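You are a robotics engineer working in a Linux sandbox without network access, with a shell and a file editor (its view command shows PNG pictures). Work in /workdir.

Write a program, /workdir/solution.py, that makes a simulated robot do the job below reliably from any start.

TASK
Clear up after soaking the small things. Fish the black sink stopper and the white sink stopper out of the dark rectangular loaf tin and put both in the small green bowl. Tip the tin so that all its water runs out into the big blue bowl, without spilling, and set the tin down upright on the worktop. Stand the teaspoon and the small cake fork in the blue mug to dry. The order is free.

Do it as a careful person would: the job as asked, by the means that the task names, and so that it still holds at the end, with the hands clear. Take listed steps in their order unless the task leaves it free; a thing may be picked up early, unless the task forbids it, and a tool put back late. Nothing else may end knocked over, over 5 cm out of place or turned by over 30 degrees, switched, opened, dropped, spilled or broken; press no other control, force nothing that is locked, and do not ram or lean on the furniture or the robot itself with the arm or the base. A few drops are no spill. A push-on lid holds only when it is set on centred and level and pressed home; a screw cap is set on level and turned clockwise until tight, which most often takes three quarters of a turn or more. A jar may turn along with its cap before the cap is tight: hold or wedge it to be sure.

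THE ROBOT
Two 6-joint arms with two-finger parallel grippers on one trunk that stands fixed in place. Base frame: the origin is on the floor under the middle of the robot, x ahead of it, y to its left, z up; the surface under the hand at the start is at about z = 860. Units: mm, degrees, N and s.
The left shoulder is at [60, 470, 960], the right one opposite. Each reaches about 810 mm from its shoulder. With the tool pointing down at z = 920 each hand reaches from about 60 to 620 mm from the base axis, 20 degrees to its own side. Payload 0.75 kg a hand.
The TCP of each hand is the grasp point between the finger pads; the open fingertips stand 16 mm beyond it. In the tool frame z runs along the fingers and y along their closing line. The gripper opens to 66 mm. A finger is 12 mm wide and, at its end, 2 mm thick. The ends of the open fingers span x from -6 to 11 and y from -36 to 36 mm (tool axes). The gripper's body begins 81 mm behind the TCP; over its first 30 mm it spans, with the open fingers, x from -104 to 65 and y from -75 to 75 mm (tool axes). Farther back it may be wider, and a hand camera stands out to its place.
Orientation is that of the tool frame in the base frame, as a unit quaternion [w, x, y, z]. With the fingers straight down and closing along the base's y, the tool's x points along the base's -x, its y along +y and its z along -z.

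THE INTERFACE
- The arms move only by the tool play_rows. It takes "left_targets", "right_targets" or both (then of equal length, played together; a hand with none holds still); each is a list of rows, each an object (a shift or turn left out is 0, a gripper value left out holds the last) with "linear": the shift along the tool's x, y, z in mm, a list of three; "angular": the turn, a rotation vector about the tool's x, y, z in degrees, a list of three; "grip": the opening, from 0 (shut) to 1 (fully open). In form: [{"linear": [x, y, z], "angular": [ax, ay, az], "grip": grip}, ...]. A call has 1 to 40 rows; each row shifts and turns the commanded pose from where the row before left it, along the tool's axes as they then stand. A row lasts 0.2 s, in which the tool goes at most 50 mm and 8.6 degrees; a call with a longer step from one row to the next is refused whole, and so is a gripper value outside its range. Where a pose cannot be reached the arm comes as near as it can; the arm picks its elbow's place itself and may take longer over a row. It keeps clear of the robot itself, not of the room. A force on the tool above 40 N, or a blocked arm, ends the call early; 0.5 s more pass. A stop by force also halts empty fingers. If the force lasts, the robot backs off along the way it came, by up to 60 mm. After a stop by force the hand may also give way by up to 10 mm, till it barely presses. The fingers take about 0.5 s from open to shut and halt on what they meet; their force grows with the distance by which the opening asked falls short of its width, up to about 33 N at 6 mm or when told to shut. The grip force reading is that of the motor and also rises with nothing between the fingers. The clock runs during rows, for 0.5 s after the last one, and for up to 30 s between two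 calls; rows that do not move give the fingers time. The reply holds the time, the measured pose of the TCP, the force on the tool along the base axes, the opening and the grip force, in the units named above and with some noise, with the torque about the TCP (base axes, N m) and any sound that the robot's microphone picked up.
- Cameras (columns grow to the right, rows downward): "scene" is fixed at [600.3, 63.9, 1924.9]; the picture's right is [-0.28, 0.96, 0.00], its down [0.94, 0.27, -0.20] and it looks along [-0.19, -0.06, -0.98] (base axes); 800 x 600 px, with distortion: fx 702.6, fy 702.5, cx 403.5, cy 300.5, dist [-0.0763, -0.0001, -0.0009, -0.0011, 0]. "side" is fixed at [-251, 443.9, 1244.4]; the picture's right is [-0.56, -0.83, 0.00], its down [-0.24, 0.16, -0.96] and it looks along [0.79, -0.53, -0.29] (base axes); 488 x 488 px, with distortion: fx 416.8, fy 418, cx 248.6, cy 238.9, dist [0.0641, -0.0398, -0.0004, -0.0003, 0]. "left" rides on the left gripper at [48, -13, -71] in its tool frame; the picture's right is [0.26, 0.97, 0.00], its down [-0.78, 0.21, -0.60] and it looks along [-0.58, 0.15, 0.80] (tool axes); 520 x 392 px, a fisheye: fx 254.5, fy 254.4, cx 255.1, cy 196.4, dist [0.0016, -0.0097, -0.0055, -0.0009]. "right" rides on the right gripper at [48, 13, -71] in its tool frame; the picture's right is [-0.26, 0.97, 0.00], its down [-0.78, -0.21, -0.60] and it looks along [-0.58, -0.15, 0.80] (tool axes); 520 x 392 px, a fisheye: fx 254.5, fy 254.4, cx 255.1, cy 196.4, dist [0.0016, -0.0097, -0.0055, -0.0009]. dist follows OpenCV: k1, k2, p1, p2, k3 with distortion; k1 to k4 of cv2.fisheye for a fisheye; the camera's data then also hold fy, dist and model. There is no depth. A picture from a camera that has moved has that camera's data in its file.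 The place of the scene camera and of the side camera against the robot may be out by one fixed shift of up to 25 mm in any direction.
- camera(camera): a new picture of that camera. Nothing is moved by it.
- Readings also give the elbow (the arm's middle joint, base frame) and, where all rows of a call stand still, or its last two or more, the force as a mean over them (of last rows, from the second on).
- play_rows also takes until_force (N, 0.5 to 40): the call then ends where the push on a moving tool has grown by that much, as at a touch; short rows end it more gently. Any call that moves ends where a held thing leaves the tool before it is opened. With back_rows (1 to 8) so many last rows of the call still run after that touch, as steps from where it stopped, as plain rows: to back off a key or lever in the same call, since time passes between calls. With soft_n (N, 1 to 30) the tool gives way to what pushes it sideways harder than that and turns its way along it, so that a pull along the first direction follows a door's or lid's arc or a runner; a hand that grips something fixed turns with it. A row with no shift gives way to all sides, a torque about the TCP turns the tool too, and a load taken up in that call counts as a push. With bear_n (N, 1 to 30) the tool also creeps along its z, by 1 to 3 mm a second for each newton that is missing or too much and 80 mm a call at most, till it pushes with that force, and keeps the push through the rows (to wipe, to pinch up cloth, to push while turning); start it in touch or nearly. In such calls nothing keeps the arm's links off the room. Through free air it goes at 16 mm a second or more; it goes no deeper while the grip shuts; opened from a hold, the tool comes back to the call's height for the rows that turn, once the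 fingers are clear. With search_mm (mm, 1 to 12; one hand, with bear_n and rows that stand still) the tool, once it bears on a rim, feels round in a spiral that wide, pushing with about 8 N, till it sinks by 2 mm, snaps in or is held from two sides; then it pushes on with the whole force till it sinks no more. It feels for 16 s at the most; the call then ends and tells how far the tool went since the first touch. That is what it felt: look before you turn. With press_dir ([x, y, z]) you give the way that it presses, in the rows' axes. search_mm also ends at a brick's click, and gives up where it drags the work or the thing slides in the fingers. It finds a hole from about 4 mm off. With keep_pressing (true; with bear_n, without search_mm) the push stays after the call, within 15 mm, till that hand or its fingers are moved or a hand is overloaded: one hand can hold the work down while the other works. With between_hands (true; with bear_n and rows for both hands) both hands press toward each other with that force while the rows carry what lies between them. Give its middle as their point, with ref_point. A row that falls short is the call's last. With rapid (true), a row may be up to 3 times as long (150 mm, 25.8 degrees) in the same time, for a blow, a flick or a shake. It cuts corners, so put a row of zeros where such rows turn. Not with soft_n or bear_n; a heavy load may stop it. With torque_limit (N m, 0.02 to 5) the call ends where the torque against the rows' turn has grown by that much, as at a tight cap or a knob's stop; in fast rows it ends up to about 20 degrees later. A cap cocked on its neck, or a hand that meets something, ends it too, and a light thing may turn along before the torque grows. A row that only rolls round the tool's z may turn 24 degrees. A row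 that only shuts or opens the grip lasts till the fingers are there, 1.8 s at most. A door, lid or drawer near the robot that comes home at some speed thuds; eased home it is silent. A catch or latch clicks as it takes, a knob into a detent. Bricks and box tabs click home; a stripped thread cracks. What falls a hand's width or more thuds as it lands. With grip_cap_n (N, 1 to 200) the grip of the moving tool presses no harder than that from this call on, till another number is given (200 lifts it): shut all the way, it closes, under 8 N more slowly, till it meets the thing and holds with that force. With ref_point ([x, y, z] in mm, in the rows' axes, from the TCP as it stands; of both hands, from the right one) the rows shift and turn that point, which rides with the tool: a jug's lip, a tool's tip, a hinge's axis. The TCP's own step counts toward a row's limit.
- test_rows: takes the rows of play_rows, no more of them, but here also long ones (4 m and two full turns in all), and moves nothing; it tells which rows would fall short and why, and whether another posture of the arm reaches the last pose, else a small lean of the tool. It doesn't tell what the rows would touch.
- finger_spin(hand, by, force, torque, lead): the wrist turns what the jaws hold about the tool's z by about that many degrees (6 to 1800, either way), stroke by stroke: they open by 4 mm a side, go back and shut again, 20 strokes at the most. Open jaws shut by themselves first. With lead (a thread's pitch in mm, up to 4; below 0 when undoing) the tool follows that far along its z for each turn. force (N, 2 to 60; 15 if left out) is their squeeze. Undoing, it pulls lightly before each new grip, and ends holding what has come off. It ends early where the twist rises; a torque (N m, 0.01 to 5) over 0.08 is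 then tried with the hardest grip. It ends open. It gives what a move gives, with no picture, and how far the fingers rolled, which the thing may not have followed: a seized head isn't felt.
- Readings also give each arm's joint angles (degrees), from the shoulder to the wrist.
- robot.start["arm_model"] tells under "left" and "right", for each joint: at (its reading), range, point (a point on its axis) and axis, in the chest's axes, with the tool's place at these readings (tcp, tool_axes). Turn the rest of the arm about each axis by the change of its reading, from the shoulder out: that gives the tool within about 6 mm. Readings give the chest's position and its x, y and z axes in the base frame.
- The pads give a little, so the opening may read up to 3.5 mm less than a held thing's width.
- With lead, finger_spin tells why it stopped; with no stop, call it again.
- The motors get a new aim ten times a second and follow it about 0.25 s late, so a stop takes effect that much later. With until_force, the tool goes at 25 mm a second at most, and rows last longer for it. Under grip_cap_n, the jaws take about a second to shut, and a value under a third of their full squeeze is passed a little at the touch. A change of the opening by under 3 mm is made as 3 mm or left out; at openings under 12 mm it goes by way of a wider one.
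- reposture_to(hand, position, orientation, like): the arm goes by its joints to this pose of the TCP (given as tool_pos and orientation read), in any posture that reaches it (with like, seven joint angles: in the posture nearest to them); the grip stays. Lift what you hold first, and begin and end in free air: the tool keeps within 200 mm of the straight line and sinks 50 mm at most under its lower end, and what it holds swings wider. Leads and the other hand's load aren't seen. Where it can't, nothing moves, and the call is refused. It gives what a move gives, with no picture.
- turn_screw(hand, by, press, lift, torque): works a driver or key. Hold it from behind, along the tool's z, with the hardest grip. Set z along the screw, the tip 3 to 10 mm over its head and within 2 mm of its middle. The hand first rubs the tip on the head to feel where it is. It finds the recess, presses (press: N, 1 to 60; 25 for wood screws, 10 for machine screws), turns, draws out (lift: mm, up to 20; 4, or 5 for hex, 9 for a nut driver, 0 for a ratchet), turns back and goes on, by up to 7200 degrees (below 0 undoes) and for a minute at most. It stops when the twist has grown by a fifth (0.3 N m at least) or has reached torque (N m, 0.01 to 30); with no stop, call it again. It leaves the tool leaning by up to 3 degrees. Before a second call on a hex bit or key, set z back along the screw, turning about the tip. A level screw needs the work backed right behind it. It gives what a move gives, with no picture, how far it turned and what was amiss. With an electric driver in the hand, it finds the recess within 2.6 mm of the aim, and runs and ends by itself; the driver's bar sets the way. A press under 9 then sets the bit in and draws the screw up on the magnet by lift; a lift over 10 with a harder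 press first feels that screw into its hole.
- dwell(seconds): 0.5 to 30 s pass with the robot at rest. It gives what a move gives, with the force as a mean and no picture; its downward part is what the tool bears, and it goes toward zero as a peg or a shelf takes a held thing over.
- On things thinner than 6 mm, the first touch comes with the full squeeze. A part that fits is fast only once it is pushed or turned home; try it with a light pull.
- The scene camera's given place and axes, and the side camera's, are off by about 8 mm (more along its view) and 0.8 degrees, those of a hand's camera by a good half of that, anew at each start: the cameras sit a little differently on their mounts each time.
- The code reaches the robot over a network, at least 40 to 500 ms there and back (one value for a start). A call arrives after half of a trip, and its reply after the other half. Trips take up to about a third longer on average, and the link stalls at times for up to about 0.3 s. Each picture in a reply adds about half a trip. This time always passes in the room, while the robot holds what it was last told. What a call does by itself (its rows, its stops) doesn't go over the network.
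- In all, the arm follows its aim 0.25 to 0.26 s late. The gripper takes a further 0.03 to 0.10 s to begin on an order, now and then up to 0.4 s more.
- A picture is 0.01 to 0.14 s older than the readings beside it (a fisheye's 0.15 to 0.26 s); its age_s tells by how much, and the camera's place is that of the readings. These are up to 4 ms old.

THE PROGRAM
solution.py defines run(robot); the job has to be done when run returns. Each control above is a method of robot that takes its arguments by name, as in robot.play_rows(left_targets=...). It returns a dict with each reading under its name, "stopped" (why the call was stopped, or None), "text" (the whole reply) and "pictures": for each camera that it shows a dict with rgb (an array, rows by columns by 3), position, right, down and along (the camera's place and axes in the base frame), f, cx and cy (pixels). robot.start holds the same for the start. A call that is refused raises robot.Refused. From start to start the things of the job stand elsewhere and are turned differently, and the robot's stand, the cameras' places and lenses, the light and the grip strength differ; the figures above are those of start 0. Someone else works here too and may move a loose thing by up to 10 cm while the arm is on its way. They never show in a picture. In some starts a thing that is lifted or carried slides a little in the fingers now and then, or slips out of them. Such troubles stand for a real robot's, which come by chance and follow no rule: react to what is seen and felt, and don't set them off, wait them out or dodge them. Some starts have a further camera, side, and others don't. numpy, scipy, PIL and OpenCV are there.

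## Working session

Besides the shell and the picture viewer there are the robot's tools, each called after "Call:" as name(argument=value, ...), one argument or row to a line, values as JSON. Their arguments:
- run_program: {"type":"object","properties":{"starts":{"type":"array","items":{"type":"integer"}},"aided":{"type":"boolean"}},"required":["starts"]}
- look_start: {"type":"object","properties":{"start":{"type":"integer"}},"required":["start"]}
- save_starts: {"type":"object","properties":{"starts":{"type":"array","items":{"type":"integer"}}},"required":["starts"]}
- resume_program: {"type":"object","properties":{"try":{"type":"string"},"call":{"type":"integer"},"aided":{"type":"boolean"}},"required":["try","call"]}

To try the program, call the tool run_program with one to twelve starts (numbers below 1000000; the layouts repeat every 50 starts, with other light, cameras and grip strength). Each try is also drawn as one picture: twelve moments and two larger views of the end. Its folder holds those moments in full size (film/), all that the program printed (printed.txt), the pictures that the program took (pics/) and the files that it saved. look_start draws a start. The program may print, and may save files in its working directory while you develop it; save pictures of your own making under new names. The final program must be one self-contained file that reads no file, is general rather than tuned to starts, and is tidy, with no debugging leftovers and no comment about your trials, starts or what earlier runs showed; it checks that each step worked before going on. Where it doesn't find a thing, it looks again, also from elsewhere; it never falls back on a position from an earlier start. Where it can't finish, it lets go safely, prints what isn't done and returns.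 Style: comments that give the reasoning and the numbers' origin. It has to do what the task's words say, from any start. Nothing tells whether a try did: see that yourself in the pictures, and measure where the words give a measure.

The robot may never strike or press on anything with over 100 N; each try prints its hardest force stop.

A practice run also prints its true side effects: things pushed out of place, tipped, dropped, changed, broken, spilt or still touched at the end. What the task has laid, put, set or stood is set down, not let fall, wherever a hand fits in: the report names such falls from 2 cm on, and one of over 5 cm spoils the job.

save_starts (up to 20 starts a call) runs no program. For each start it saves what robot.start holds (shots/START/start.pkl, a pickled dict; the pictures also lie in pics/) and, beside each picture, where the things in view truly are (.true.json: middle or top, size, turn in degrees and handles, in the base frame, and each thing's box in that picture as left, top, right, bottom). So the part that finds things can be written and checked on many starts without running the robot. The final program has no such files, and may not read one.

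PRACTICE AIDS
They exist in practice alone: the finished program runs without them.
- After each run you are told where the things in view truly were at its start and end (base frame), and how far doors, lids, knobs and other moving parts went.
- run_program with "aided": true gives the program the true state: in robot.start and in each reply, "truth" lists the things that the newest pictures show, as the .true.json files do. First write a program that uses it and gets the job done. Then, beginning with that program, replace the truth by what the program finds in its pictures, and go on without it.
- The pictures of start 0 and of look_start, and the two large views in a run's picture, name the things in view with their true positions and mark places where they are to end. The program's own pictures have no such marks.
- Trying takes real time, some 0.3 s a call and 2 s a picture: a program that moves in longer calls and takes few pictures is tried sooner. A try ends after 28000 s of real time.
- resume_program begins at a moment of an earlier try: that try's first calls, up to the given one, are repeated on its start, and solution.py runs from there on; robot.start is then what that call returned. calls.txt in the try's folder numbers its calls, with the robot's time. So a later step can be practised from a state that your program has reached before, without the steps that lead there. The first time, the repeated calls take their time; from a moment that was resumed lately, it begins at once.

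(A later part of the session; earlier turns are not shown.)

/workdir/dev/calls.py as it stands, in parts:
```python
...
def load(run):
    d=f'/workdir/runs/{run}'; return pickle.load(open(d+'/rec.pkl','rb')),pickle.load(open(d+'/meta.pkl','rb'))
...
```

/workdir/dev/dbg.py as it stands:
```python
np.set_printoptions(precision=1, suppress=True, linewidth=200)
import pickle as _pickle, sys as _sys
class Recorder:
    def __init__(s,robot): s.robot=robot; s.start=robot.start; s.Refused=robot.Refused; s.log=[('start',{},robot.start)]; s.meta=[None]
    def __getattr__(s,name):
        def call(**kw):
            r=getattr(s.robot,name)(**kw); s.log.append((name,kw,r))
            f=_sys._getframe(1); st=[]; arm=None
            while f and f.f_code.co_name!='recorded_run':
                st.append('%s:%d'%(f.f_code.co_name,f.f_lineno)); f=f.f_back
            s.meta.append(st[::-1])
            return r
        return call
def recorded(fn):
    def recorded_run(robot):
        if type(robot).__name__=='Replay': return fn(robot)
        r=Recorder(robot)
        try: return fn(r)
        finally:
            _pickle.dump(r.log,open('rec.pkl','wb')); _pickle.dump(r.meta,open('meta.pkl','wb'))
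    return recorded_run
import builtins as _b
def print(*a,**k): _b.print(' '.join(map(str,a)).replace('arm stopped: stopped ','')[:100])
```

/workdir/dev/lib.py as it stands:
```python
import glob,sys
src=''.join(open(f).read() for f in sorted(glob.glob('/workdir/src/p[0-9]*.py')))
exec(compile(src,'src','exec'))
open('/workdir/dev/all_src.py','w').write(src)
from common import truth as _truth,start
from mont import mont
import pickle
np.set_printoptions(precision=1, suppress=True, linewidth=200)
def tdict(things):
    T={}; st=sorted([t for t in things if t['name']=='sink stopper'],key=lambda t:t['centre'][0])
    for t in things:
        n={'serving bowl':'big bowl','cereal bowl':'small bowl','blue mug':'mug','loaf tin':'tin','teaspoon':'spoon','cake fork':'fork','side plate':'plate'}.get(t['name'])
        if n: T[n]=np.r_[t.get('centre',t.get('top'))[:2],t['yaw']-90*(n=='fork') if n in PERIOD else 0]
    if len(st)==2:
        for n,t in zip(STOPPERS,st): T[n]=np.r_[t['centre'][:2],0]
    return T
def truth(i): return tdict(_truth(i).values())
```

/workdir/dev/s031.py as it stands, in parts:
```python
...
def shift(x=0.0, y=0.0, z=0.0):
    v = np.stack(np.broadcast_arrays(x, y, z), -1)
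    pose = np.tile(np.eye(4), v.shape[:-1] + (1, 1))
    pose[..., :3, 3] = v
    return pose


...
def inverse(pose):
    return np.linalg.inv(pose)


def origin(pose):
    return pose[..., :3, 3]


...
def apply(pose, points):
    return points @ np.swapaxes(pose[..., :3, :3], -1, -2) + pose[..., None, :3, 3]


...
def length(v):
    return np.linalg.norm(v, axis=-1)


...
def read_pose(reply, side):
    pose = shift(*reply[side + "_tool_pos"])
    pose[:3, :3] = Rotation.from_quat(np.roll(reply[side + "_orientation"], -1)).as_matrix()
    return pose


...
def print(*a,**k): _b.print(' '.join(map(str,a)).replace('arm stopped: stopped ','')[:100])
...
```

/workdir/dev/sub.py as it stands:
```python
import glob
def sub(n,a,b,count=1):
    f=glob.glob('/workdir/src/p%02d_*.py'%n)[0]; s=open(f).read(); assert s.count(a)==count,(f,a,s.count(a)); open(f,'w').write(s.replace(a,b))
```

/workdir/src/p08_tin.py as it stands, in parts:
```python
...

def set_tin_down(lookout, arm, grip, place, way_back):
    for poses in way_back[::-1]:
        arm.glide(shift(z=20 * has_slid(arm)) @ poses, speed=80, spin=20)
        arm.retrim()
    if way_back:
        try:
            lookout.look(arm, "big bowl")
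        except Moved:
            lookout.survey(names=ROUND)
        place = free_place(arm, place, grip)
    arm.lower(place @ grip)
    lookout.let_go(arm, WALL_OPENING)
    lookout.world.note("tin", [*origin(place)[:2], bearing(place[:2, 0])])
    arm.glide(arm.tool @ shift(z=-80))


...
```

Call:
run_program(
  starts=[52,51,56,57],
  aided=true,
)

```text
start 52: the program ran to its end; ended at 383 s after 196 calls; force stops 0; side effects: none; picture: runs/031_start52/film.png
truly, at the start (base frame, mm): sink stopper middle [480.0, 280.0, 877.0], turned -90.0 degrees; cereal bowl middle [360.0, 89.0, 894.0], turned -94.0 degrees; sink stopper middle [580.0, 280.0, 877.0], turned -90.0 degrees; loaf tin middle [530.0, 280.0, 895.0], turned 0.0 degrees; serving bowl middle [595.0, 70.0, 910.0], turned -90.0 degrees; dark worktop top [660.0, 50.0, 860.0], turned -90.0 degrees; teaspoon middle [390.0, -276.0, 867.0], turned 128.0 degrees; blue mug top [550.0, -110.0, 867.0], turned 0.0 degrees; cake fork middle [490.0, -339.0, 863.0], turned 0.0 degrees; tumbler middle [430.0, -700.0, 906.0], turned -90.0 degrees; kitchen scale tare button middle [524.0, -735.0, 879.0], slid to -0.0 (shut 0.0, open 2.0)
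truly, at the end (base frame, mm): sink stopper middle [377.0, 100.0, 885.0], turned -95.0 degrees; cereal bowl middle [360.0, 89.0, 894.0], turned -94.0 degrees; sink stopper middle [343.0, 75.0, 888.0], turned 142.0 degrees; loaf tin middle [547.0, 294.0, 895.0], turned 1.0 degrees; serving bowl middle [595.0, 70.0, 910.0], turned -90.0 degrees; dark worktop top [660.0, 50.0, 860.0], turned -90.0 degrees; teaspoon middle [390.0, -276.0, 867.0], turned 128.0 degrees; blue mug top [550.0, -110.0, 867.0], turned 0.0 degrees; cake fork middle [490.0, -339.0, 863.0], turned 0.0 degrees; tumbler middle [430.0, -700.0, 906.0], turned -90.0 degrees; kitchen scale tare button middle [524.0, -735.0, 879.0], slid to -0.0 (shut 0.0, open 2.0)
truly, parts that move: kitchen scale tare button slides from 0 (shut) to 2 (open) mm: -0 at the start, -0 to -0 on the way, -0 at the end; toaster browning dial turns from 0 (shut) to 250 (open) degrees: 100 at the start, 100 to 100 on the way, 100 at the end; right base cupboard door turns from 0 (shut) to 108 (open) degrees: 0 at the start, 0 to 0 on the way, 0 at the end; toaster lever slides from 0 (shut) to 76 (open) mm: -0 at the start, -0 to -0 on the way, -0 at the end; toaster cancel button slides from 0 (shut) to 2 (open) mm: -0 at the start, -0 to -0 on the way, -0 at the end; kettle lid turns from 0 (shut) to 82 (open) degrees: -0 at the start, -0 to -0 on the way, -0 at the end
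white stopper: the white stopper isn't where it was
shallow 25 7.3 5
tin: it has slid in the fingers
All done.

start 51: the program ran to its end; ended at 323 s after 167 calls; force stops 0; side effects: none; picture: runs/031_start51/film.png
truly, at the start (base frame, mm): sink stopper middle [480.0, 330.0, 877.0], turned -90.0 degrees; cereal bowl middle [360.0, 137.0, 894.0], turned 113.0 degrees; sink stopper middle [580.0, 330.0, 877.0], turned -90.0 degrees; loaf tin middle [530.0, 330.0, 895.0], turned 0.0 degrees; serving bowl middle [595.0, 120.0, 910.0], turned -90.0 degrees; dark worktop top [660.0, 100.0, 860.0], turned -90.0 degrees; teaspoon middle [385.0, -170.0, 867.0], turned 161.0 degrees; blue mug top [550.0, -60.0, 867.0], turned 0.0 degrees; cake fork middle [490.0, -289.0, 863.0], turned 0.0 degrees; tumbler middle [430.0, -650.0, 906.0], turned -90.0 degrees; kitchen scale tare button middle [524.0, -685.0, 879.0], slid to -0.0 (shut 0.0, open 2.0)
truly, at the end (base frame, mm): sink stopper middle [375.0, 150.0, 885.0], turned -136.0 degrees; cereal bowl middle [360.0, 137.0, 894.0], turned 113.0 degrees; sink stopper middle [343.0, 124.0, 889.0], turned 177.0 degrees; loaf tin middle [533.0, 349.0, 895.0], turned 1.0 degrees; serving bowl middle [595.0, 120.0, 910.0], turned -90.0 degrees; dark worktop top [660.0, 100.0, 860.0], turned -90.0 degrees; teaspoon middle [385.0, -170.0, 867.0], turned 161.0 degrees; blue mug top [550.0, -60.0, 867.0], turned 0.0 degrees; cake fork middle [490.0, -289.0, 863.0], turned 0.0 degrees; tumbler middle [430.0, -650.0, 906.0], turned -90.0 degrees; kitchen scale tare button middle [524.0, -685.0, 879.0], slid to -0.0 (shut 0.0, open 2.0)
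truly, parts that move: kitchen scale tare button slides from 0 (shut) to 2 (open) mm: -0 at the start, -0 to -0 on the way, -0 at the end; toaster browning dial turns from 0 (shut) to 250 (open) degrees: 100 at the start, 100 to 100 on the way, 100 at the end; right base cupboard door turns from 0 (shut) to 108 (open) degrees: 0 at the start, 0 to 0 on the way, 0 at the end; toaster cancel button slides from 0 (shut) to 2 (open) mm: -0 at the start, -0 to -0 on the way, -0 at the end; toaster lever slides from 0 (shut) to 76 (open) mm: -0 at the start, -0 to -0 on the way, -0 at the end; kettle lid turns from 0 (shut) to 82 (open) degrees: -0 at the start, -0 to -0 on the way, -0 at the end
shallow 25 7.5 2
tin: it has slid in the fingers
All done.

start 56: the program ran to its end; ended at 311 s after 169 calls; force stops 0; side effects: none; picture: runs/031_start56/film.png
truly, at the start (base frame, mm): sink stopper middle [480.0, 380.0, 877.0], turned -90.0 degrees; cereal bowl middle [400.0, 170.0, 894.0], turned -90.0 degrees; sink stopper middle [580.0, 380.0, 877.0], turned -90.0 degrees; loaf tin middle [530.0, 380.0, 895.0], turned 0.0 degrees; serving bowl middle [595.0, 170.0, 910.0], turned -90.0 degrees; dark worktop top [660.0, 150.0, 860.0], turned -90.0 degrees; teaspoon middle [393.0, -160.0, 867.0], turned 158.0 degrees; blue mug top [410.0, -14.0, 867.0], turned 106.0 degrees; cake fork middle [490.0, -239.0, 863.0], turned 0.0 degrees; tumbler middle [430.0, -600.0, 906.0], turned -90.0 degrees; kitchen scale tare button middle [524.0, -635.0, 879.0], slid to -0.0 (shut 0.0, open 2.0); mug middle [405.0, 3.0, 907.0], turned 106.0 degrees; kitchen scale middle [610.0, -580.0, 869.0], turned -90.0 degrees
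truly, at the end (base frame, mm): sink stopper middle [412.0, 183.0, 884.0], turned -132.0 degrees; cereal bowl middle [400.0, 170.0, 894.0], turned -90.0 degrees; sink stopper middle [386.0, 151.0, 890.0], turned -176.0 degrees; loaf tin middle [536.0, 395.0, 895.0], turned 1.0 degrees; serving bowl middle [595.0, 170.0, 910.0], turned -90.0 degrees; dark worktop top [660.0, 150.0, 860.0], turned -90.0 degrees; teaspoon middle [393.0, -160.0, 867.0], turned 158.0 degrees; blue mug top [410.0, -14.0, 867.0], turned 106.0 degrees; cake fork middle [490.0, -239.0, 863.0], turned 0.0 degrees; tumbler middle [430.0, -600.0, 906.0], turned -90.0 degrees; kitchen scale tare button middle [524.0, -635.0, 879.0], slid to -0.0 (shut 0.0, open 2.0)
truly, parts that move: kitchen scale tare button slides from 0 (shut) to 2 (open) mm: -0 at the start, -0 to -0 on the way, -0 at the end; toaster browning dial turns from 0 (shut) to 250 (open) degrees: 100 at the start, 100 to 100 on the way, 100 at the end; right base cupboard door turns from 0 (shut) to 108 (open) degrees: 0 at the start, 0 to 0 on the way, 0 at the end; toaster lever slides from 0 (shut) to 76 (open) mm: -0 at the start, -0 to -0 on the way, -0 at the end; toaster cancel button slides from 0 (shut) to 2 (open) mm: -0 at the start, -0 to -0 on the way, -0 at the end; kettle lid turns from 0 (shut) to 82 (open) degrees: -0 at the start, -0 to -0 on the way, -0 at the end
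shallow 25 7.8 2
tin: it has slid in the fingers
All done.

start 57: the program ran to its end; ended at 302 s after 168 calls; force stops 0; side effects: none; picture: runs/031_start57/film.png
truly, at the start (base frame, mm): sink stopper middle [480.0, 380.0, 877.0], turned -90.0 degrees; cereal bowl middle [379.0, 118.0, 894.0], turned -180.0 degrees; sink stopper middle [580.0, 380.0, 877.0], turned -90.0 degrees; loaf tin middle [530.0, 380.0, 895.0], turned 0.0 degrees; serving bowl middle [595.0, 170.0, 910.0], turned -90.0 degrees; dark worktop top [660.0, 150.0, 860.0], turned -90.0 degrees; teaspoon middle [402.0, -164.0, 867.0], turned 43.0 degrees; blue mug top [494.0, -30.0, 867.0], turned 171.0 degrees; cake fork middle [490.0, -239.0, 863.0], turned 0.0 degrees; tumbler middle [430.0, -600.0, 906.0], turned -90.0 degrees; kitchen scale tare button middle [524.0, -635.0, 879.0], slid to -0.0 (shut 0.0, open 2.0); kitchen scale middle [610.0, -580.0, 869.0], turned -90.0 degrees; mug middle [476.0, -27.0, 907.0], turned 171.0 degrees
truly, at the end (base frame, mm): sink stopper middle [394.0, 131.0, 885.0], turned -138.0 degrees; cereal bowl middle [379.0, 118.0, 894.0], turned -180.0 degrees; sink stopper middle [363.0, 103.0, 888.0], turned 176.0 degrees; loaf tin middle [538.0, 395.0, 895.0], turned 1.0 degrees; serving bowl middle [595.0, 170.0, 910.0], turned -90.0 degrees; dark worktop top [660.0, 150.0, 860.0], turned -90.0 degrees; teaspoon middle [402.0, -164.0, 867.0], turned 43.0 degrees; blue mug top [494.0, -30.0, 867.0], turned 171.0 degrees; cake fork middle [490.0, -239.0, 863.0], turned 0.0 degrees; tumbler middle [430.0, -600.0, 906.0], turned -90.0 degrees; kitchen scale tare button middle [524.0, -635.0, 879.0], slid to -0.0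 (shut 0.0, open 2.0)
truly, parts that move: kitchen scale tare button slides from 0 (shut) to 2 (open) mm: -0 at the start, -0 to -0 on the way, -0 at the end; toaster browning dial turns from 0 (shut) to 250 (open) degrees: 100 at the start, 100 to 100 on the way, 100 at the end; right base cupboard door turns from 0 (shut) to 108 (open) degrees: 0 at the start, 0 to 0 on the way, 0 at the end; toaster lever slides from 0 (shut) to 76 (open) mm: -0 at the start, -0 to -0 on the way, -0 at the end; toaster cancel button slides from 0 (shut) to 2 (open) mm: -0 at the start, -0 to -0 on the way, -0 at the end; kettle lid turns from 0 (shut) to 82 (open) degrees: -0 at the start, -0 to -0 on the way, -0 at the end
shallow 25 6.9 2
tin: it has slid in the fingers
All done.
```

```bash
cd /workdir/dev; f() { python calls.py $1 $2 $3 'loaf' | grep -v 'close_in\|withdraw\|size_up\|move_stop' | cut -c1-210 | sed 's/do_chore:[0-9]*>//; s/_run:[0-9]*>//; s/empty_tin>//; s/>glide//; s/set_tin_d/std/'; }; f 031_start52 105 200
```

```text
109 _th t210 n5 [520,334,917] lag [-3,-2,-16,-1,2,0] q [13,15,100,11,44,6] w 43.9 F [4,-2,-9] [530 280 895] y0 t0 
110 _th t212 n4 [520,335,925] lag [-2,-2,-14,0,2,0] q [13,15,100,11,44,5] w 43.9 F [13,-2,-4] [530 280 895] y0 t0 
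111 _th>take_hold>grip t213 n2 [521,335,926] lag [-2,-2,-13,0,2,0] q [13,14,100,11,44,5] w 7.3 F [10,-4,0] [530 279 895] y0 t0 
112 carry_tin t216 n10 [524,340,953] lag [-4,-1,-26,0,4,0] q [12,14,94,11,53,5] w 7.3 F [0,0,-16] [530 290 910] y0 t12 
113 carry_tin t220 n16 [528,346,1064] lag [3,2,-28,0,4,0] q [12,9,80,8,68,10] w 7.3 F [2,0,-14] [ 537  296 1020] y1 t12 
116 pour_out>carry_tin t227 n29 [426,61,1110] lag [0,4,-4,1,1,0] q [45,22,55,8,76,47] w 7.3 F [-18,18,-18] [ 431    7 1075] y1 t5 
117 pour_out>carry_tin t230 n11 [434,50,1047] lag [0,2,1,0,0,0] q [45,24,63,9,68,46] w 7.3 F [2,-2,3] [ 439   -3 1012] y1 t7 
120 pour_out>carry_tin t234 n14 [434,55,1048] lag [-1,3,-5,1,0,0] q [41,25,63,22,71,42] w 7.3 F [-17,12,-12] [ 434   -3 1021] y0 t16 
123 pour_out>carry_tin t239 n17 [438,57,1064] lag [-1,2,-3,1,0,0] q [36,26,62,37,74,38] w 7.3 F [1,0,1] [ 436   -4 1050] y-3 t29 
124 std t241 n7 [435,56,1082] lag [1,3,-9,1,1,0] q [40,26,54,23,78,44] w 7.3 F [-13,11,-12] [ 435   -2 1055] y0 t16 
125 std t243 n7 [436,49,1071] lag [3,0,-16,1,2,0] q [45,26,54,9,76,46] w 7.3 F [9,-9,1] [ 442   -3 1035] y1 t7 
126 std t245 n6 [431,55,1088] lag [4,-3,-30,2,2,0] q [45,26,51,8,80,47] w 7.3 F [3,-4,-13] [ 436    2 1050] y2 t8 
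127 std t250 n22 [527,342,1092] lag [4,1,-20,0,3,0] q [12,9,75,9,73,10] w 7.3 F [20,-5,2] [ 538  292 1048] y2 t13 
130 std>lower t253 n10 [525,345,1008] lag [-2,0,-7,0,1,0] q [12,9,92,10,55,6] w 7.3 F [9,-3,2] [537 296 965] y2 t13 
131 std>lower t256 n9 [527,346,962] lag [-3,0,0,0,1,0] q [11,12,97,11,49,4] w 7.3 F [1,-1,3] [539 296 919] y1 t13 
132 std>lower t258 n7 [529,346,941] lag [-1,0,6,-1,0,0] q [11,13,99,12,45,3] w 7.2 F [2,1,7] [536 293 901] y0 t8 
133 std>lower t260 n7 [529,346,926] lag [1,0,12,-1,-1,1] q [11,15,100,13,43,2] w 7.5 F [0,2,14] [535 289 895] y0 t0 
134 std>let_go>grip t261 n2 [528,345,919] lag [0,-1,5,-1,0,0] q [12,16,100,12,43,2] w 43.5 F [0,0,4] [535 289 895] y0 t0 
135 std t263 n7 [502,362,972] lag [-3,-2,-15,-1,2,0] q [10,8,99,11,54,2] w 43.5 F [-1,1,-10] [535 289 895] y0 t0 
153 _th>take_hold>grip t294 n2 [531,337,898] lag [-3,0,1,0,0,0] q [13,18,101,12,39,3] w 3.4 F [-8,2,2] [536 286 896] y0 t1 
154 carry_tin t297 n12 [527,347,953] lag [-5,-1,-27,0,4,-1] q [11,15,94,12,54,4] w 3.3 F [1,-1,-15] [532 296 952] y0 t3 
155 carry_tin t301 n16 [533,352,1066] lag [2,2,-27,0,4,0] q [11,10,79,8,69,9] w 3.6 F [0,0,-15] [ 539  300 1058] y2 t1 
158 pour_out>carry_tin t308 n29 [426,61,1109] lag [-1,4,-3,1,0,0] q [45,21,56,8,76,47] w 3.6 F [-18,19,-18] [ 433   12 1111] y1 t13 
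159 pour_out>carry_tin t311 n11 [435,50,1048] lag [-1,1,2,0,0,0] q [45,25,62,9,69,45] w 3.6 F [2,-3,4] [ 441    1 1049] y0 t13 
162 pour_out>carry_tin t315 n13 [434,55,1047] lag [-1,2,-4,1,0,0] q [41,25,63,22,70,42] w 3.6 F [-11,9,-8] [ 442    6 1056] y-1 t25 
165 pour_out>carry_tin t320 n18 [437,59,1060] lag [-1,2,-6,1,1,0] q [35,26,62,37,74,38] w 3.6 F [-22,14,-13] [ 448   12 1079] y-5 t39 
168 pour_out>carry_tin t325 n19 [449,68,1069] lag [0,2,-4,1,0,0] q [29,29,63,56,78,34] w 3.6 F [-13,6,-6] [ 465   27 1099] y-14 t57 
171 pour_out>carry_tin t329 n15 [464,84,1072] lag [-1,0,-4,1,0,0] q [23,35,65,76,85,31] w 3.6 F [-11,4,-3] [ 489   52 1111] y-33 t79 
174 pour_out>carry_tin t333 n11 [487,108,1085] lag [-1,0,-3,1,1,0] q [20,42,64,96,94,33] w 3.6 F [-6,1,-1] [ 523   87 1126] y-57 t102 
175 pour_out t337 n15 [487,108,1084] lag [-1,0,-3,1,1,0] q [19,42,64,96,94,33] w 3.6 F [-8,1,-1] [ 523   88 1125] y-57 t102 
176 std t339 n9 [471,86,1062] lag [5,1,-27,2,4,0] q [23,37,63,76,87,34] w 3.6 F [13,-3,-9] [ 498   53 1099] y-35 t81 
177 std t342 n9 [448,69,1082] lag [6,2,-28,2,3,0] q [29,29,61,56,80,35] w 3.8 F [11,-5,-8] [ 467   24 1106] y-14 t56 
178 std t344 n8 [437,56,1076] lag [5,0,-31,2,3,0] q [36,26,59,37,76,40] w 3.8 F [6,-2,-10] [ 452    8 1090] y-4 t38 
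179 std t346 n7 [434,54,1072] lag [4,0,-28,2,3,0] q [41,25,58,22,74,43] w 3.8 F [0,1,-12] [ 448    4 1078] y-1 t24 
180 std t348 n6 [434,52,1062] lag [3,-1,-23,2,2,0] q [45,24,59,9,72,45] w 3.6 F [17,-17,3] [ 447    2 1060] y1 t12 
181 std t350 n5 [431,57,1076] lag [4,-2,-30,2,2,0] q [45,24,57,9,75,47] w 3.6 F [2,-1,-14] [ 444    7 1074] y1 t12 
182 std t355 n23 [532,346,1073] lag [3,0,-20,0,3,0] q [11,10,78,9,70,9] w 3.6 F [20,-5,2] [ 545  294 1064] y1 t3 
185 std>lower t358 n9 [531,348,1009] lag [-1,1,-6,0,1,0] q [11,10,91,10,56,5] w 3.6 F [9,-2,2] [ 543  296 1001] y1 t4 
186 std>lower t360 n9 [532,347,963] lag [-1,1,2,-1,0,0] q [11,13,96,11,49,4] w 3.6 F [2,0,3] [545 295 954] y1 t4 
187 std>lower t362 n7 [530,346,936] lag [-2,1,2,0,1,0] q [11,15,98,12,46,3] w 3.6 F [2,0,4] [543 294 927] y1 t2 
188 std>lower t364 n6 [532,346,919] lag [-2,0,1,0,1,-1] q [11,16,99,12,43,2] w 3.6 F [3,0,4] [544 294 910] y1 t2 
189 std>lower t366 n6 [531,346,908] lag [-2,-2,2,-1,1,0] q [11,17,100,13,41,1] w 3.6 F [4,-1,5] [544 294 899] y1 t2 
190 std>lower t368 n7 [534,346,904] lag [0,-2,12,-1,0,0] q [11,17,101,14,39,1] w 3.6 F [2,0,12] [547 294 895] y1 t0 
191 std>let_go>grip t370 n2 [533,346,900] lag [-1,-2,8,-1,0,0] q [11,18,101,14,39,1] w 43.6 F [3,-1,7] [547 294 895] y1 t0 
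192 std t372 n8 [507,366,957] lag [-4,-2,-14,-1,2,0] q [9,9,102,12,49,1] w 43.6 F [4,-1,-9] [547 294 895] y1 t0 
```

```bash
cd /workdir/dev; python - <<'EOF'
from sub import sub
sub(8,"way_back.append(shift(z=15) @ poses[1::-1])","way_back.append(shift(z=22) @ poses[1::-1])  # as much as it sinks when the joints turn back")
EOF
cat > holds.py <<'EOF'
"""for each hold: how far the thing moved in the hand"""
from calls import *
import glob,os,collections
N=collections.Counter()
for pat in sys.argv[1:]:
  for d in sorted(glob.glob(f'/workdir/runs/{pat}*')):
    if not os.path.exists(d+'/meta.pkl'): continue
    L,M=load(os.path.basename(d))
    if not L[0][2].get('truth'): continue
    for i,(n,k,r) in enumerate(L):
        if n=='play_rows' and any(x.startswith('take_hold') for x in M[i]):
            s='left' if 'left_targets' in k else 'right'
            if k[s+'_targets'][0].get('grip')!=0 or r[s+'_grip_width']<1: continue
            R=read_pose(r,s); c=[t for t in r['truth'] if t['name'] in('sink stopper','teaspoon','cake fork','loaf tin')]
            want='loaf tin' if any(x.startswith('empty_tin') for x in M[i]) else None
            t0=min([t for t in c if (t['name']==want if want else t['name']!='loaf tin')],key=lambda t:length(np.array(t['centre'])-origin(R)))
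            rel0=apply(inverse(R),np.array([t0['centre']],float))[0]; out=[]; N[t0['name']]+=1
            for j in range(i+1,len(L)):
                if L[j][0]!='play_rows': continue
                if s+'_targets' not in L[j][1] or L[j][1][s+'_targets'][0].get('grip'): break
                rr=L[j][2]; Rj=read_pose(rr,s); cs=[apply(inverse(Rj),np.array([t['centre']],float))[0] for t in rr['truth'] if t['name']==t0['name']]
                if cs: out.append((j,int(min(length(x-rel0) for x in cs)),rr[s+'_grip_width']))
                if rr[s+'_grip_width']<1: break
            if out and max(o[1] for o in out[:3])>(12 if want else 7): print(os.path.basename(d),i,t0['name'],r[s+'_grip_width'],out[:4])
print(N)
EOF
python holds.py 017 018 019 020 021 022 025 027 028 029 030 031 | cut -c1-170
```

```text
017_start1 119 cake fork 8.8 [(120, 1, 8.8), (121, 14, 8.8), (122, 14, 8.8), (125, 16, 8.8)]
017_start1 149 teaspoon 7.3 [(150, 1, 7.3), (151, 10, 7.3), (154, 11, 7.3), (157, 14, 7.3)]
017_start3 72 loaf tin 3.5 [(73, 8, 3.5), (74, 7, 3.5), (77, 14, 3.8), (80, 16, 3.8)]
017_start3 118 cake fork 8.9 [(119, 107, 0.0)]
017_start3 133 cake fork 8.9 [(134, 0, 8.9), (135, 8, 8.9), (138, 10, 8.9), (141, 12, 8.9)]
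017_start3 161 teaspoon 18.9 [(162, 164, 18.9)]
017_start3 175 teaspoon 21.1 [(176, 163, 21.1)]
017_start3 190 teaspoon 7.3 [(191, 85, 0.0)]
017_start4 118 cake fork 18.2 [(119, 168, 18.2)]
017_start4 146 cake fork 21.8 [(147, 168, 21.8)]
017_start4 173 teaspoon 24.8 [(174, 171, 24.8)]
017_start4 187 teaspoon 7.3 [(188, 209, 8.1)]
017_start5 133 cake fork 8.8 [(134, 1, 8.8), (135, 15, 8.8), (138, 16, 8.8), (141, 18, 8.8)]
017_start6 119 cake fork 9.0 [(120, 2, 8.8), (121, 37, 8.8), (122, 37, 8.8), (125, 39, 8.8)]
017_start6 148 teaspoon 7.3 [(149, 3, 7.1), (150, 35, 7.1), (153, 38, 7.1), (156, 40, 7.1)]
018_start3 118 cake fork 8.9 [(119, 0, 8.9), (120, 14, 8.9), (123, 16, 8.9), (126, 19, 8.9)]
018_start3 148 teaspoon 7.6 [(149, 3, 7.6), (150, 18, 7.6), (153, 18, 7.6), (156, 20, 7.6)]
018_start4 119 cake fork 8.8 [(120, 2, 8.8), (121, 14, 8.8), (124, 15, 8.8), (127, 16, 8.8)]
018_start4 148 teaspoon 7.6 [(149, 1, 7.4), (150, 12, 7.4), (153, 14, 7.4), (156, 14, 7.4)]
018_start5 120 cake fork 8.8 [(121, 1, 8.8), (122, 14, 8.8), (124, 15, 8.8), (127, 17, 8.8)]
018_start5 202 teaspoon 7.3 [(203, 1, 7.3), (204, 19, 7.3), (207, 19, 7.3), (210, 21, 7.3)]
018_start8 123 cake fork 8.7 [(124, 1, 8.7), (125, 22, 8.7), (128, 24, 8.7), (131, 26, 8.7)]
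018_start8 152 teaspoon 6.9 [(153, 1, 6.9), (154, 20, 6.9), (157, 20, 6.9), (160, 21, 6.9)]
019_start10 121 teaspoon 7.2 [(122, 2, 7.2), (123, 11, 7.2), (126, 11, 7.2), (129, 13, 7.2)]
019_start10 150 cake fork 8.8 [(151, 1, 8.8), (152, 12, 8.8), (155, 12, 8.8), (158, 13, 8.8)]
019_start12 124 teaspoon 7.1 [(125, 1, 7.0), (126, 25, 7.0), (129, 27, 7.0), (132, 29, 7.0)]
019_start12 166 cake fork 8.8 [(167, 0, 8.8), (168, 23, 8.8), (169, 24, 8.8), (171, 26, 8.8)]
019_start20 121 teaspoon 7.1 [(122, 1, 7.1), (123, 19, 7.1), (126, 21, 7.1), (129, 23, 7.1)]
019_start20 150 cake fork 8.8 [(151, 0, 8.8), (152, 17, 8.8), (153, 18, 8.8), (155, 19, 8.8)]
019_start22 151 teaspoon 7.0 [(152, 73, 0.0)]
019_start22 166 teaspoon 7.0 [(167, 1, 7.0), (168, 9, 7.0), (171, 9, 7.0), (174, 11, 7.0)]
019_start22 195 cake fork 9.0 [(196, 1, 9.0), (197, 10, 9.0), (200, 11, 9.0), (203, 12, 9.0)]
019_start29 120 teaspoon 7.6 [(121, 3, 7.6), (122, 18, 7.6), (125, 19, 7.6), (128, 19, 7.6)]
019_start29 149 cake fork 9.0 [(150, 1, 9.0), (151, 17, 9.0), (152, 17, 9.0), (154, 16, 9.0)]
019_start31 44 sink stopper 14.5 [(45, 2, 14.5), (46, 8, 14.5), (48, 8, 14.5), (50, 7, 14.5)]
019_start33 124 teaspoon 7.3 [(125, 1, 7.3), (126, 8, 7.3), (127, 7, 7.3), (130, 8, 7.3)]
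019_start33 154 cake fork 8.8 [(155, 1, 8.8), (156, 8, 8.8), (159, 8, 8.8), (162, 8, 8.8)]
019_start5 147 teaspoon 6.9 [(148, 1, 6.9), (149, 14, 6.9), (152, 16, 6.9), (155, 136, 0.0)]
019_start5 207 cake fork 8.6 [(208, 8, 8.6), (209, 17, 8.6), (212, 18, 8.6), (215, 20, 8.6)]
019_start7 76 loaf tin 3.4 [(77, 1, 3.0), (78, 140, 0.0)]
019_start7 142 teaspoon 7.6 [(143, 0, 7.6), (144, 14, 7.2), (147, 13, 7.2), (150, 13, 7.2)]
019_start9 119 teaspoon 7.6 [(120, 14, 7.7), (121, 19, 7.7), (124, 22, 7.7), (127, 26, 7.7)]
019_start9 148 cake fork 8.8 [(149, 2, 8.8), (150, 24, 8.8), (151, 24, 8.8), (154, 26, 8.8)]
022_start13 139 teaspoon 7.6 [(140, 1, 7.6), (141, 11, 7.6), (144, 9, 7.6), (147, 7, 7.6)]
022_start14 139 teaspoon 7.6 [(140, 2, 7.6), (141, 8, 7.2), (144, 8, 7.2), (147, 10, 7.2)]
022_start14 168 cake fork 8.6 [(169, 1, 8.6), (170, 17, 8.6), (173, 17, 8.6), (176, 18, 8.6)]
022_start15 147 teaspoon 7.1 [(148, 2, 7.1), (149, 10, 7.1), (152, 10, 7.1), (155, 12, 7.1)]
022_start15 177 cake fork 8.8 [(178, 2, 8.8), (179, 10, 8.8), (182, 11, 8.8), (185, 13, 8.8)]
022_start16 136 teaspoon 7.3 [(137, 1, 7.3), (138, 14, 7.3), (141, 15, 7.3), (144, 15, 7.3)]
022_start16 165 cake fork 8.7 [(166, 0, 8.7), (167, 16, 8.7), (170, 18, 8.7), (172, 21, 8.7)]
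022_start17 173 cake fork 9.1 [(174, 2, 9.1), (175, 8, 9.1), (176, 7, 9.1), (179, 8, 9.1)]
022_start18 181 cake fork 8.8 [(182, 1, 8.8), (183, 9, 8.8), (186, 9, 8.8), (189, 10, 8.8)]
022_start19 137 teaspoon 7.3 [(138, 2, 7.3), (139, 20, 7.3), (142, 22, 7.3), (145, 24, 7.3)]
022_start19 167 cake fork 8.9 [(168, 1, 8.9), (169, 20, 8.9), (170, 20, 8.9), (173, 22, 8.9)]
022_start5 163 teaspoon 1.7 [(164, 3, 1.1), (165, 231, 0.0)]
022_start5 225 teaspoon 8.8 [(226, 170, 8.8), (227, 271, 8.8), (229, 257, 8.8), (232, 197, 8.8)]
022_start5 268 teaspoon 7.1 [(269, 3, 7.1), (270, 14, 7.3), (273, 15, 7.3), (276, 18, 7.3)]
022_start7 137 teaspoon 7.6 [(138, 2, 7.6), (139, 8, 7.6), (142, 7, 7.6), (145, 5, 7.6)]
022_start7 169 cake fork 8.7 [(170, 3, 8.7), (171, 9, 8.7), (172, 9, 8.7), (174, 9, 8.7)]
025_start12 183 teaspoon 7.4 [(184, 1, 7.4), (185, 22, 7.4), (188, 25, 7.4), (191, 27, 7.4)]
025_start12 212 cake fork 8.8 [(213, 1, 8.8), (214, 21, 8.8), (216, 23, 8.8), (219, 26, 8.8)]
025_start22 141 teaspoon 7.8 [(142, 119, 0.0)]
025_start22 156 teaspoon 7.2 [(157, 1, 7.2), (158, 8, 7.2), (161, 9, 7.2), (164, 11, 7.2)]
025_start22 185 cake fork 8.8 [(186, 1, 8.8), (187, 8, 8.8), (190, 9, 8.8), (193, 10, 8.8)]
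025_start23 135 teaspoon 7.0 [(136, 3, 7.0), (137, 12, 7.0), (140, 13, 7.0), (143, 16, 6.6)]
025_start23 164 cake fork 8.8 [(165, 3, 8.8), (166, 11, 8.8), (169, 12, 8.8), (172, 13, 8.8)]
025_start24 147 teaspoon 7.2 [(148, 0, 7.2), (149, 7, 7.0), (152, 8, 7.0), (155, 8, 7.0)]
025_start25 135 teaspoon 7.8 [(136, 1, 7.8), (137, 10, 7.4), (140, 11, 7.4), (143, 12, 7.4)]
025_start25 164 cake fork 9.0 [(165, 1, 9.0), (166, 12, 9.0), (169, 13, 9.0), (172, 14, 9.0)]
025_start26 145 teaspoon 7.5 [(146, 2, 7.5), (147, 8, 7.5), (148, 9, 7.5), (151, 9, 7.5)]
025_start27 141 teaspoon 7.6 [(142, 0, 7.6), (143, 12, 7.6), (146, 13, 7.6), (149, 14, 7.6)]
025_start27 174 cake fork 8.6 [(175, 1, 8.6), (176, 13, 8.6), (179, 13, 8.6), (182, 15, 8.6)]
025_start5 149 teaspoon 7.3 [(150, 1, 7.3), (151, 14, 7.3), (154, 16, 7.3), (157, 18, 7.3)]
025_start5 178 cake fork 8.8 [(179, 1, 8.8), (180, 15, 8.8), (183, 15, 8.8), (186, 18, 8.8)]
027_start37 139 teaspoon 7.5 [(140, 1, 7.5), (141, 12, 7.5), (144, 14, 7.5), (147, 17, 7.5)]
027_start37 168 cake fork 8.7 [(169, 0, 8.7), (170, 19, 8.7), (173, 20, 8.7), (176, 23, 8.7)]
028_start51 159 cake fork 8.8 [(160, 1, 8.8), (161, 15, 8.8), (162, 15, 8.8), (165, 16, 8.8)]
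028_start52 147 cake fork 9.0 [(148, 69, 0.0)]
028_start54 65 sink stopper 13.5 [(66, 1, 13.5), (67, 9, 13.4), (69, 8, 13.4), (71, 8, 13.4)]
028_start54 162 cake fork 8.8 [(163, 1, 8.8), (164, 14, 8.8), (166, 15, 8.8), (169, 16, 8.8)]
029_start51 157 teaspoon 7.5 [(158, 3, 7.5), (159, 21, 7.5), (162, 23, 7.5), (165, 24, 7.5)]
029_start51 186 cake fork 8.8 [(187, 0, 8.8), (188, 15, 8.8), (189, 15, 8.8), (192, 16, 8.8)]
029_start52 109 loaf tin 3.4 [(110, 44, 7.6), (111, 44, 7.6), (114, 62, 9.4), (117, 61, 8.8)]
029_start54 65 sink stopper 14.3 [(66, 0, 14.3), (67, 8, 14.3), (69, 7, 14.3), (71, 7, 14.3)]
029_start54 152 teaspoon 7.6 [(153, 3, 7.5), (154, 14, 7.5), (157, 15, 7.5), (160, 17, 7.5)]
029_start54 181 cake fork 8.8 [(182, 1, 8.8), (183, 11, 8.8), (185, 12, 8.8), (188, 14, 8.8)]
029_start56 182 cake fork 8.9 [(183, 1, 8.9), (184, 38, 8.9), (187, 40, 8.9), (190, 42, 8.9)]
029_start56 221 teaspoon 7.4 [(222, 3, 7.4), (223, 36, 7.0), (226, 37, 7.0), (229, 39, 7.0)]
030_start51 92 loaf tin 8.8 [(93, 20, 7.8), (94, 21, 7.8), (97, 25, 7.8), (98, 24, 7.8)]
030_start52 99 loaf tin 8.8 [(100, 14, 8.1), (101, 18, 7.9), (104, 22, 7.9), (105, 22, 7.9)]
030_start52 137 loaf tin 3.4 [(138, 9, 5.0), (139, 55, 8.4), (142, 55, 8.2), (143, 54, 8.2)]
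030_start52 165 loaf tin 3.3 [(166, 33, 6.1), (169, 33, 6.1), (170, 34, 6.1), (171, 34, 6.1)]
030_start56 93 loaf tin 8.5 [(94, 17, 7.8), (95, 17, 7.8), (98, 19, 7.8), (99, 17, 7.8)]
030_start56 125 loaf tin 3.3 [(126, 50, 10.4), (129, 103, 3.7), (130, 104, 3.7), (131, 104, 3.7)]
031_start51 92 loaf tin 7.5 [(93, 10, 6.8), (94, 12, 6.8), (97, 15, 6.8), (98, 11, 6.8)]
031_start52 111 loaf tin 7.3 [(112, 13, 7.3), (113, 14, 7.3), (116, 17, 7.3), (117, 17, 7.3)]
031_start56 93 loaf tin 7.8 [(94, 14, 7.0), (95, 15, 7.0), (98, 16, 7.0), (99, 15, 7.0)]
Counter({'sink stopper': 116, 'loaf tin': 70, 'teaspoon': 55, 'cake fork': 53})
```

```bash
cd /workdir; ls; ls src dev; wc -l src/*; cat dev/build.sh
```

```text
__pycache__
dev
old
pics
runs
shots
solution.py
src
start0
dev:
all_src.py
base.py
build.sh
calls.py
common.py
cut.py
dbg.py
e1.py
e2.py
e3.py
e4.py
e5.py
e6.py
e7.py
e8.py
e9.py
ed1.py
exp1.py
exp2.py
fake.py
fing.pkl
fing.py
fing2.py
fing3.pkl
fing3.py
holds.py
inhand.py
jo.pkl
jo.py
jo2.py
kin.py
lib.py
m.py
m0.png
m1.png
m2.png
m3.png
mkset.py
mont.py
moves.py
mugs.pkl
none.py
rel.py
replay.py
rims.py
s019.py
s022.py
s025.py
s026.py
s027.py
s028.py
s029.py
s030.py
s031.py
scenes.pkl
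slide.py
sub.py
t1.py
t10.py
t11.py
t12.py
t13.pkl
t13.py
t14.py
t15.py
t16.py
t17.py
t18.py
t19.py
t2.py
t20.py
t21.py
t22.py
t3.py
t4.py
t5.py
t6.py
t7.py
t8.py
t9.py
td.py
tg.py
tr.py
truth.txt
viewlog.py
vp.py
why.py
z.png
zz.py

src:
p01_geometry.py
p02_shapes.py
p03_vision.py
p04_world.py
p05_arm.py
p06_looking.py
p07_stoppers.py
p08_tin.py
p09_cutlery.py
p10_main.py
  134 src/p01_geometry.py
  106 src/p02_shapes.py
  119 src/p03_vision.py
  246 src/p04_world.py
  218 src/p05_arm.py
  283 src/p06_looking.py
   45 src/p07_stoppers.py
  144 src/p08_tin.py
   94 src/p09_cutlery.py
   58 src/p10_main.py
 1447 total
#!/bin/bash
# build.sh extra.py : library parts 1..N plus an experiment
cd /workdir; cat src/p[0-9]*.py ${1:+dev/dbg.py dev/$1} > solution.py; [ -n "$1" ] && echo "run=recorded(run)" >> solution.py; python -m py_compile solution.py && wc -l solution.py
```

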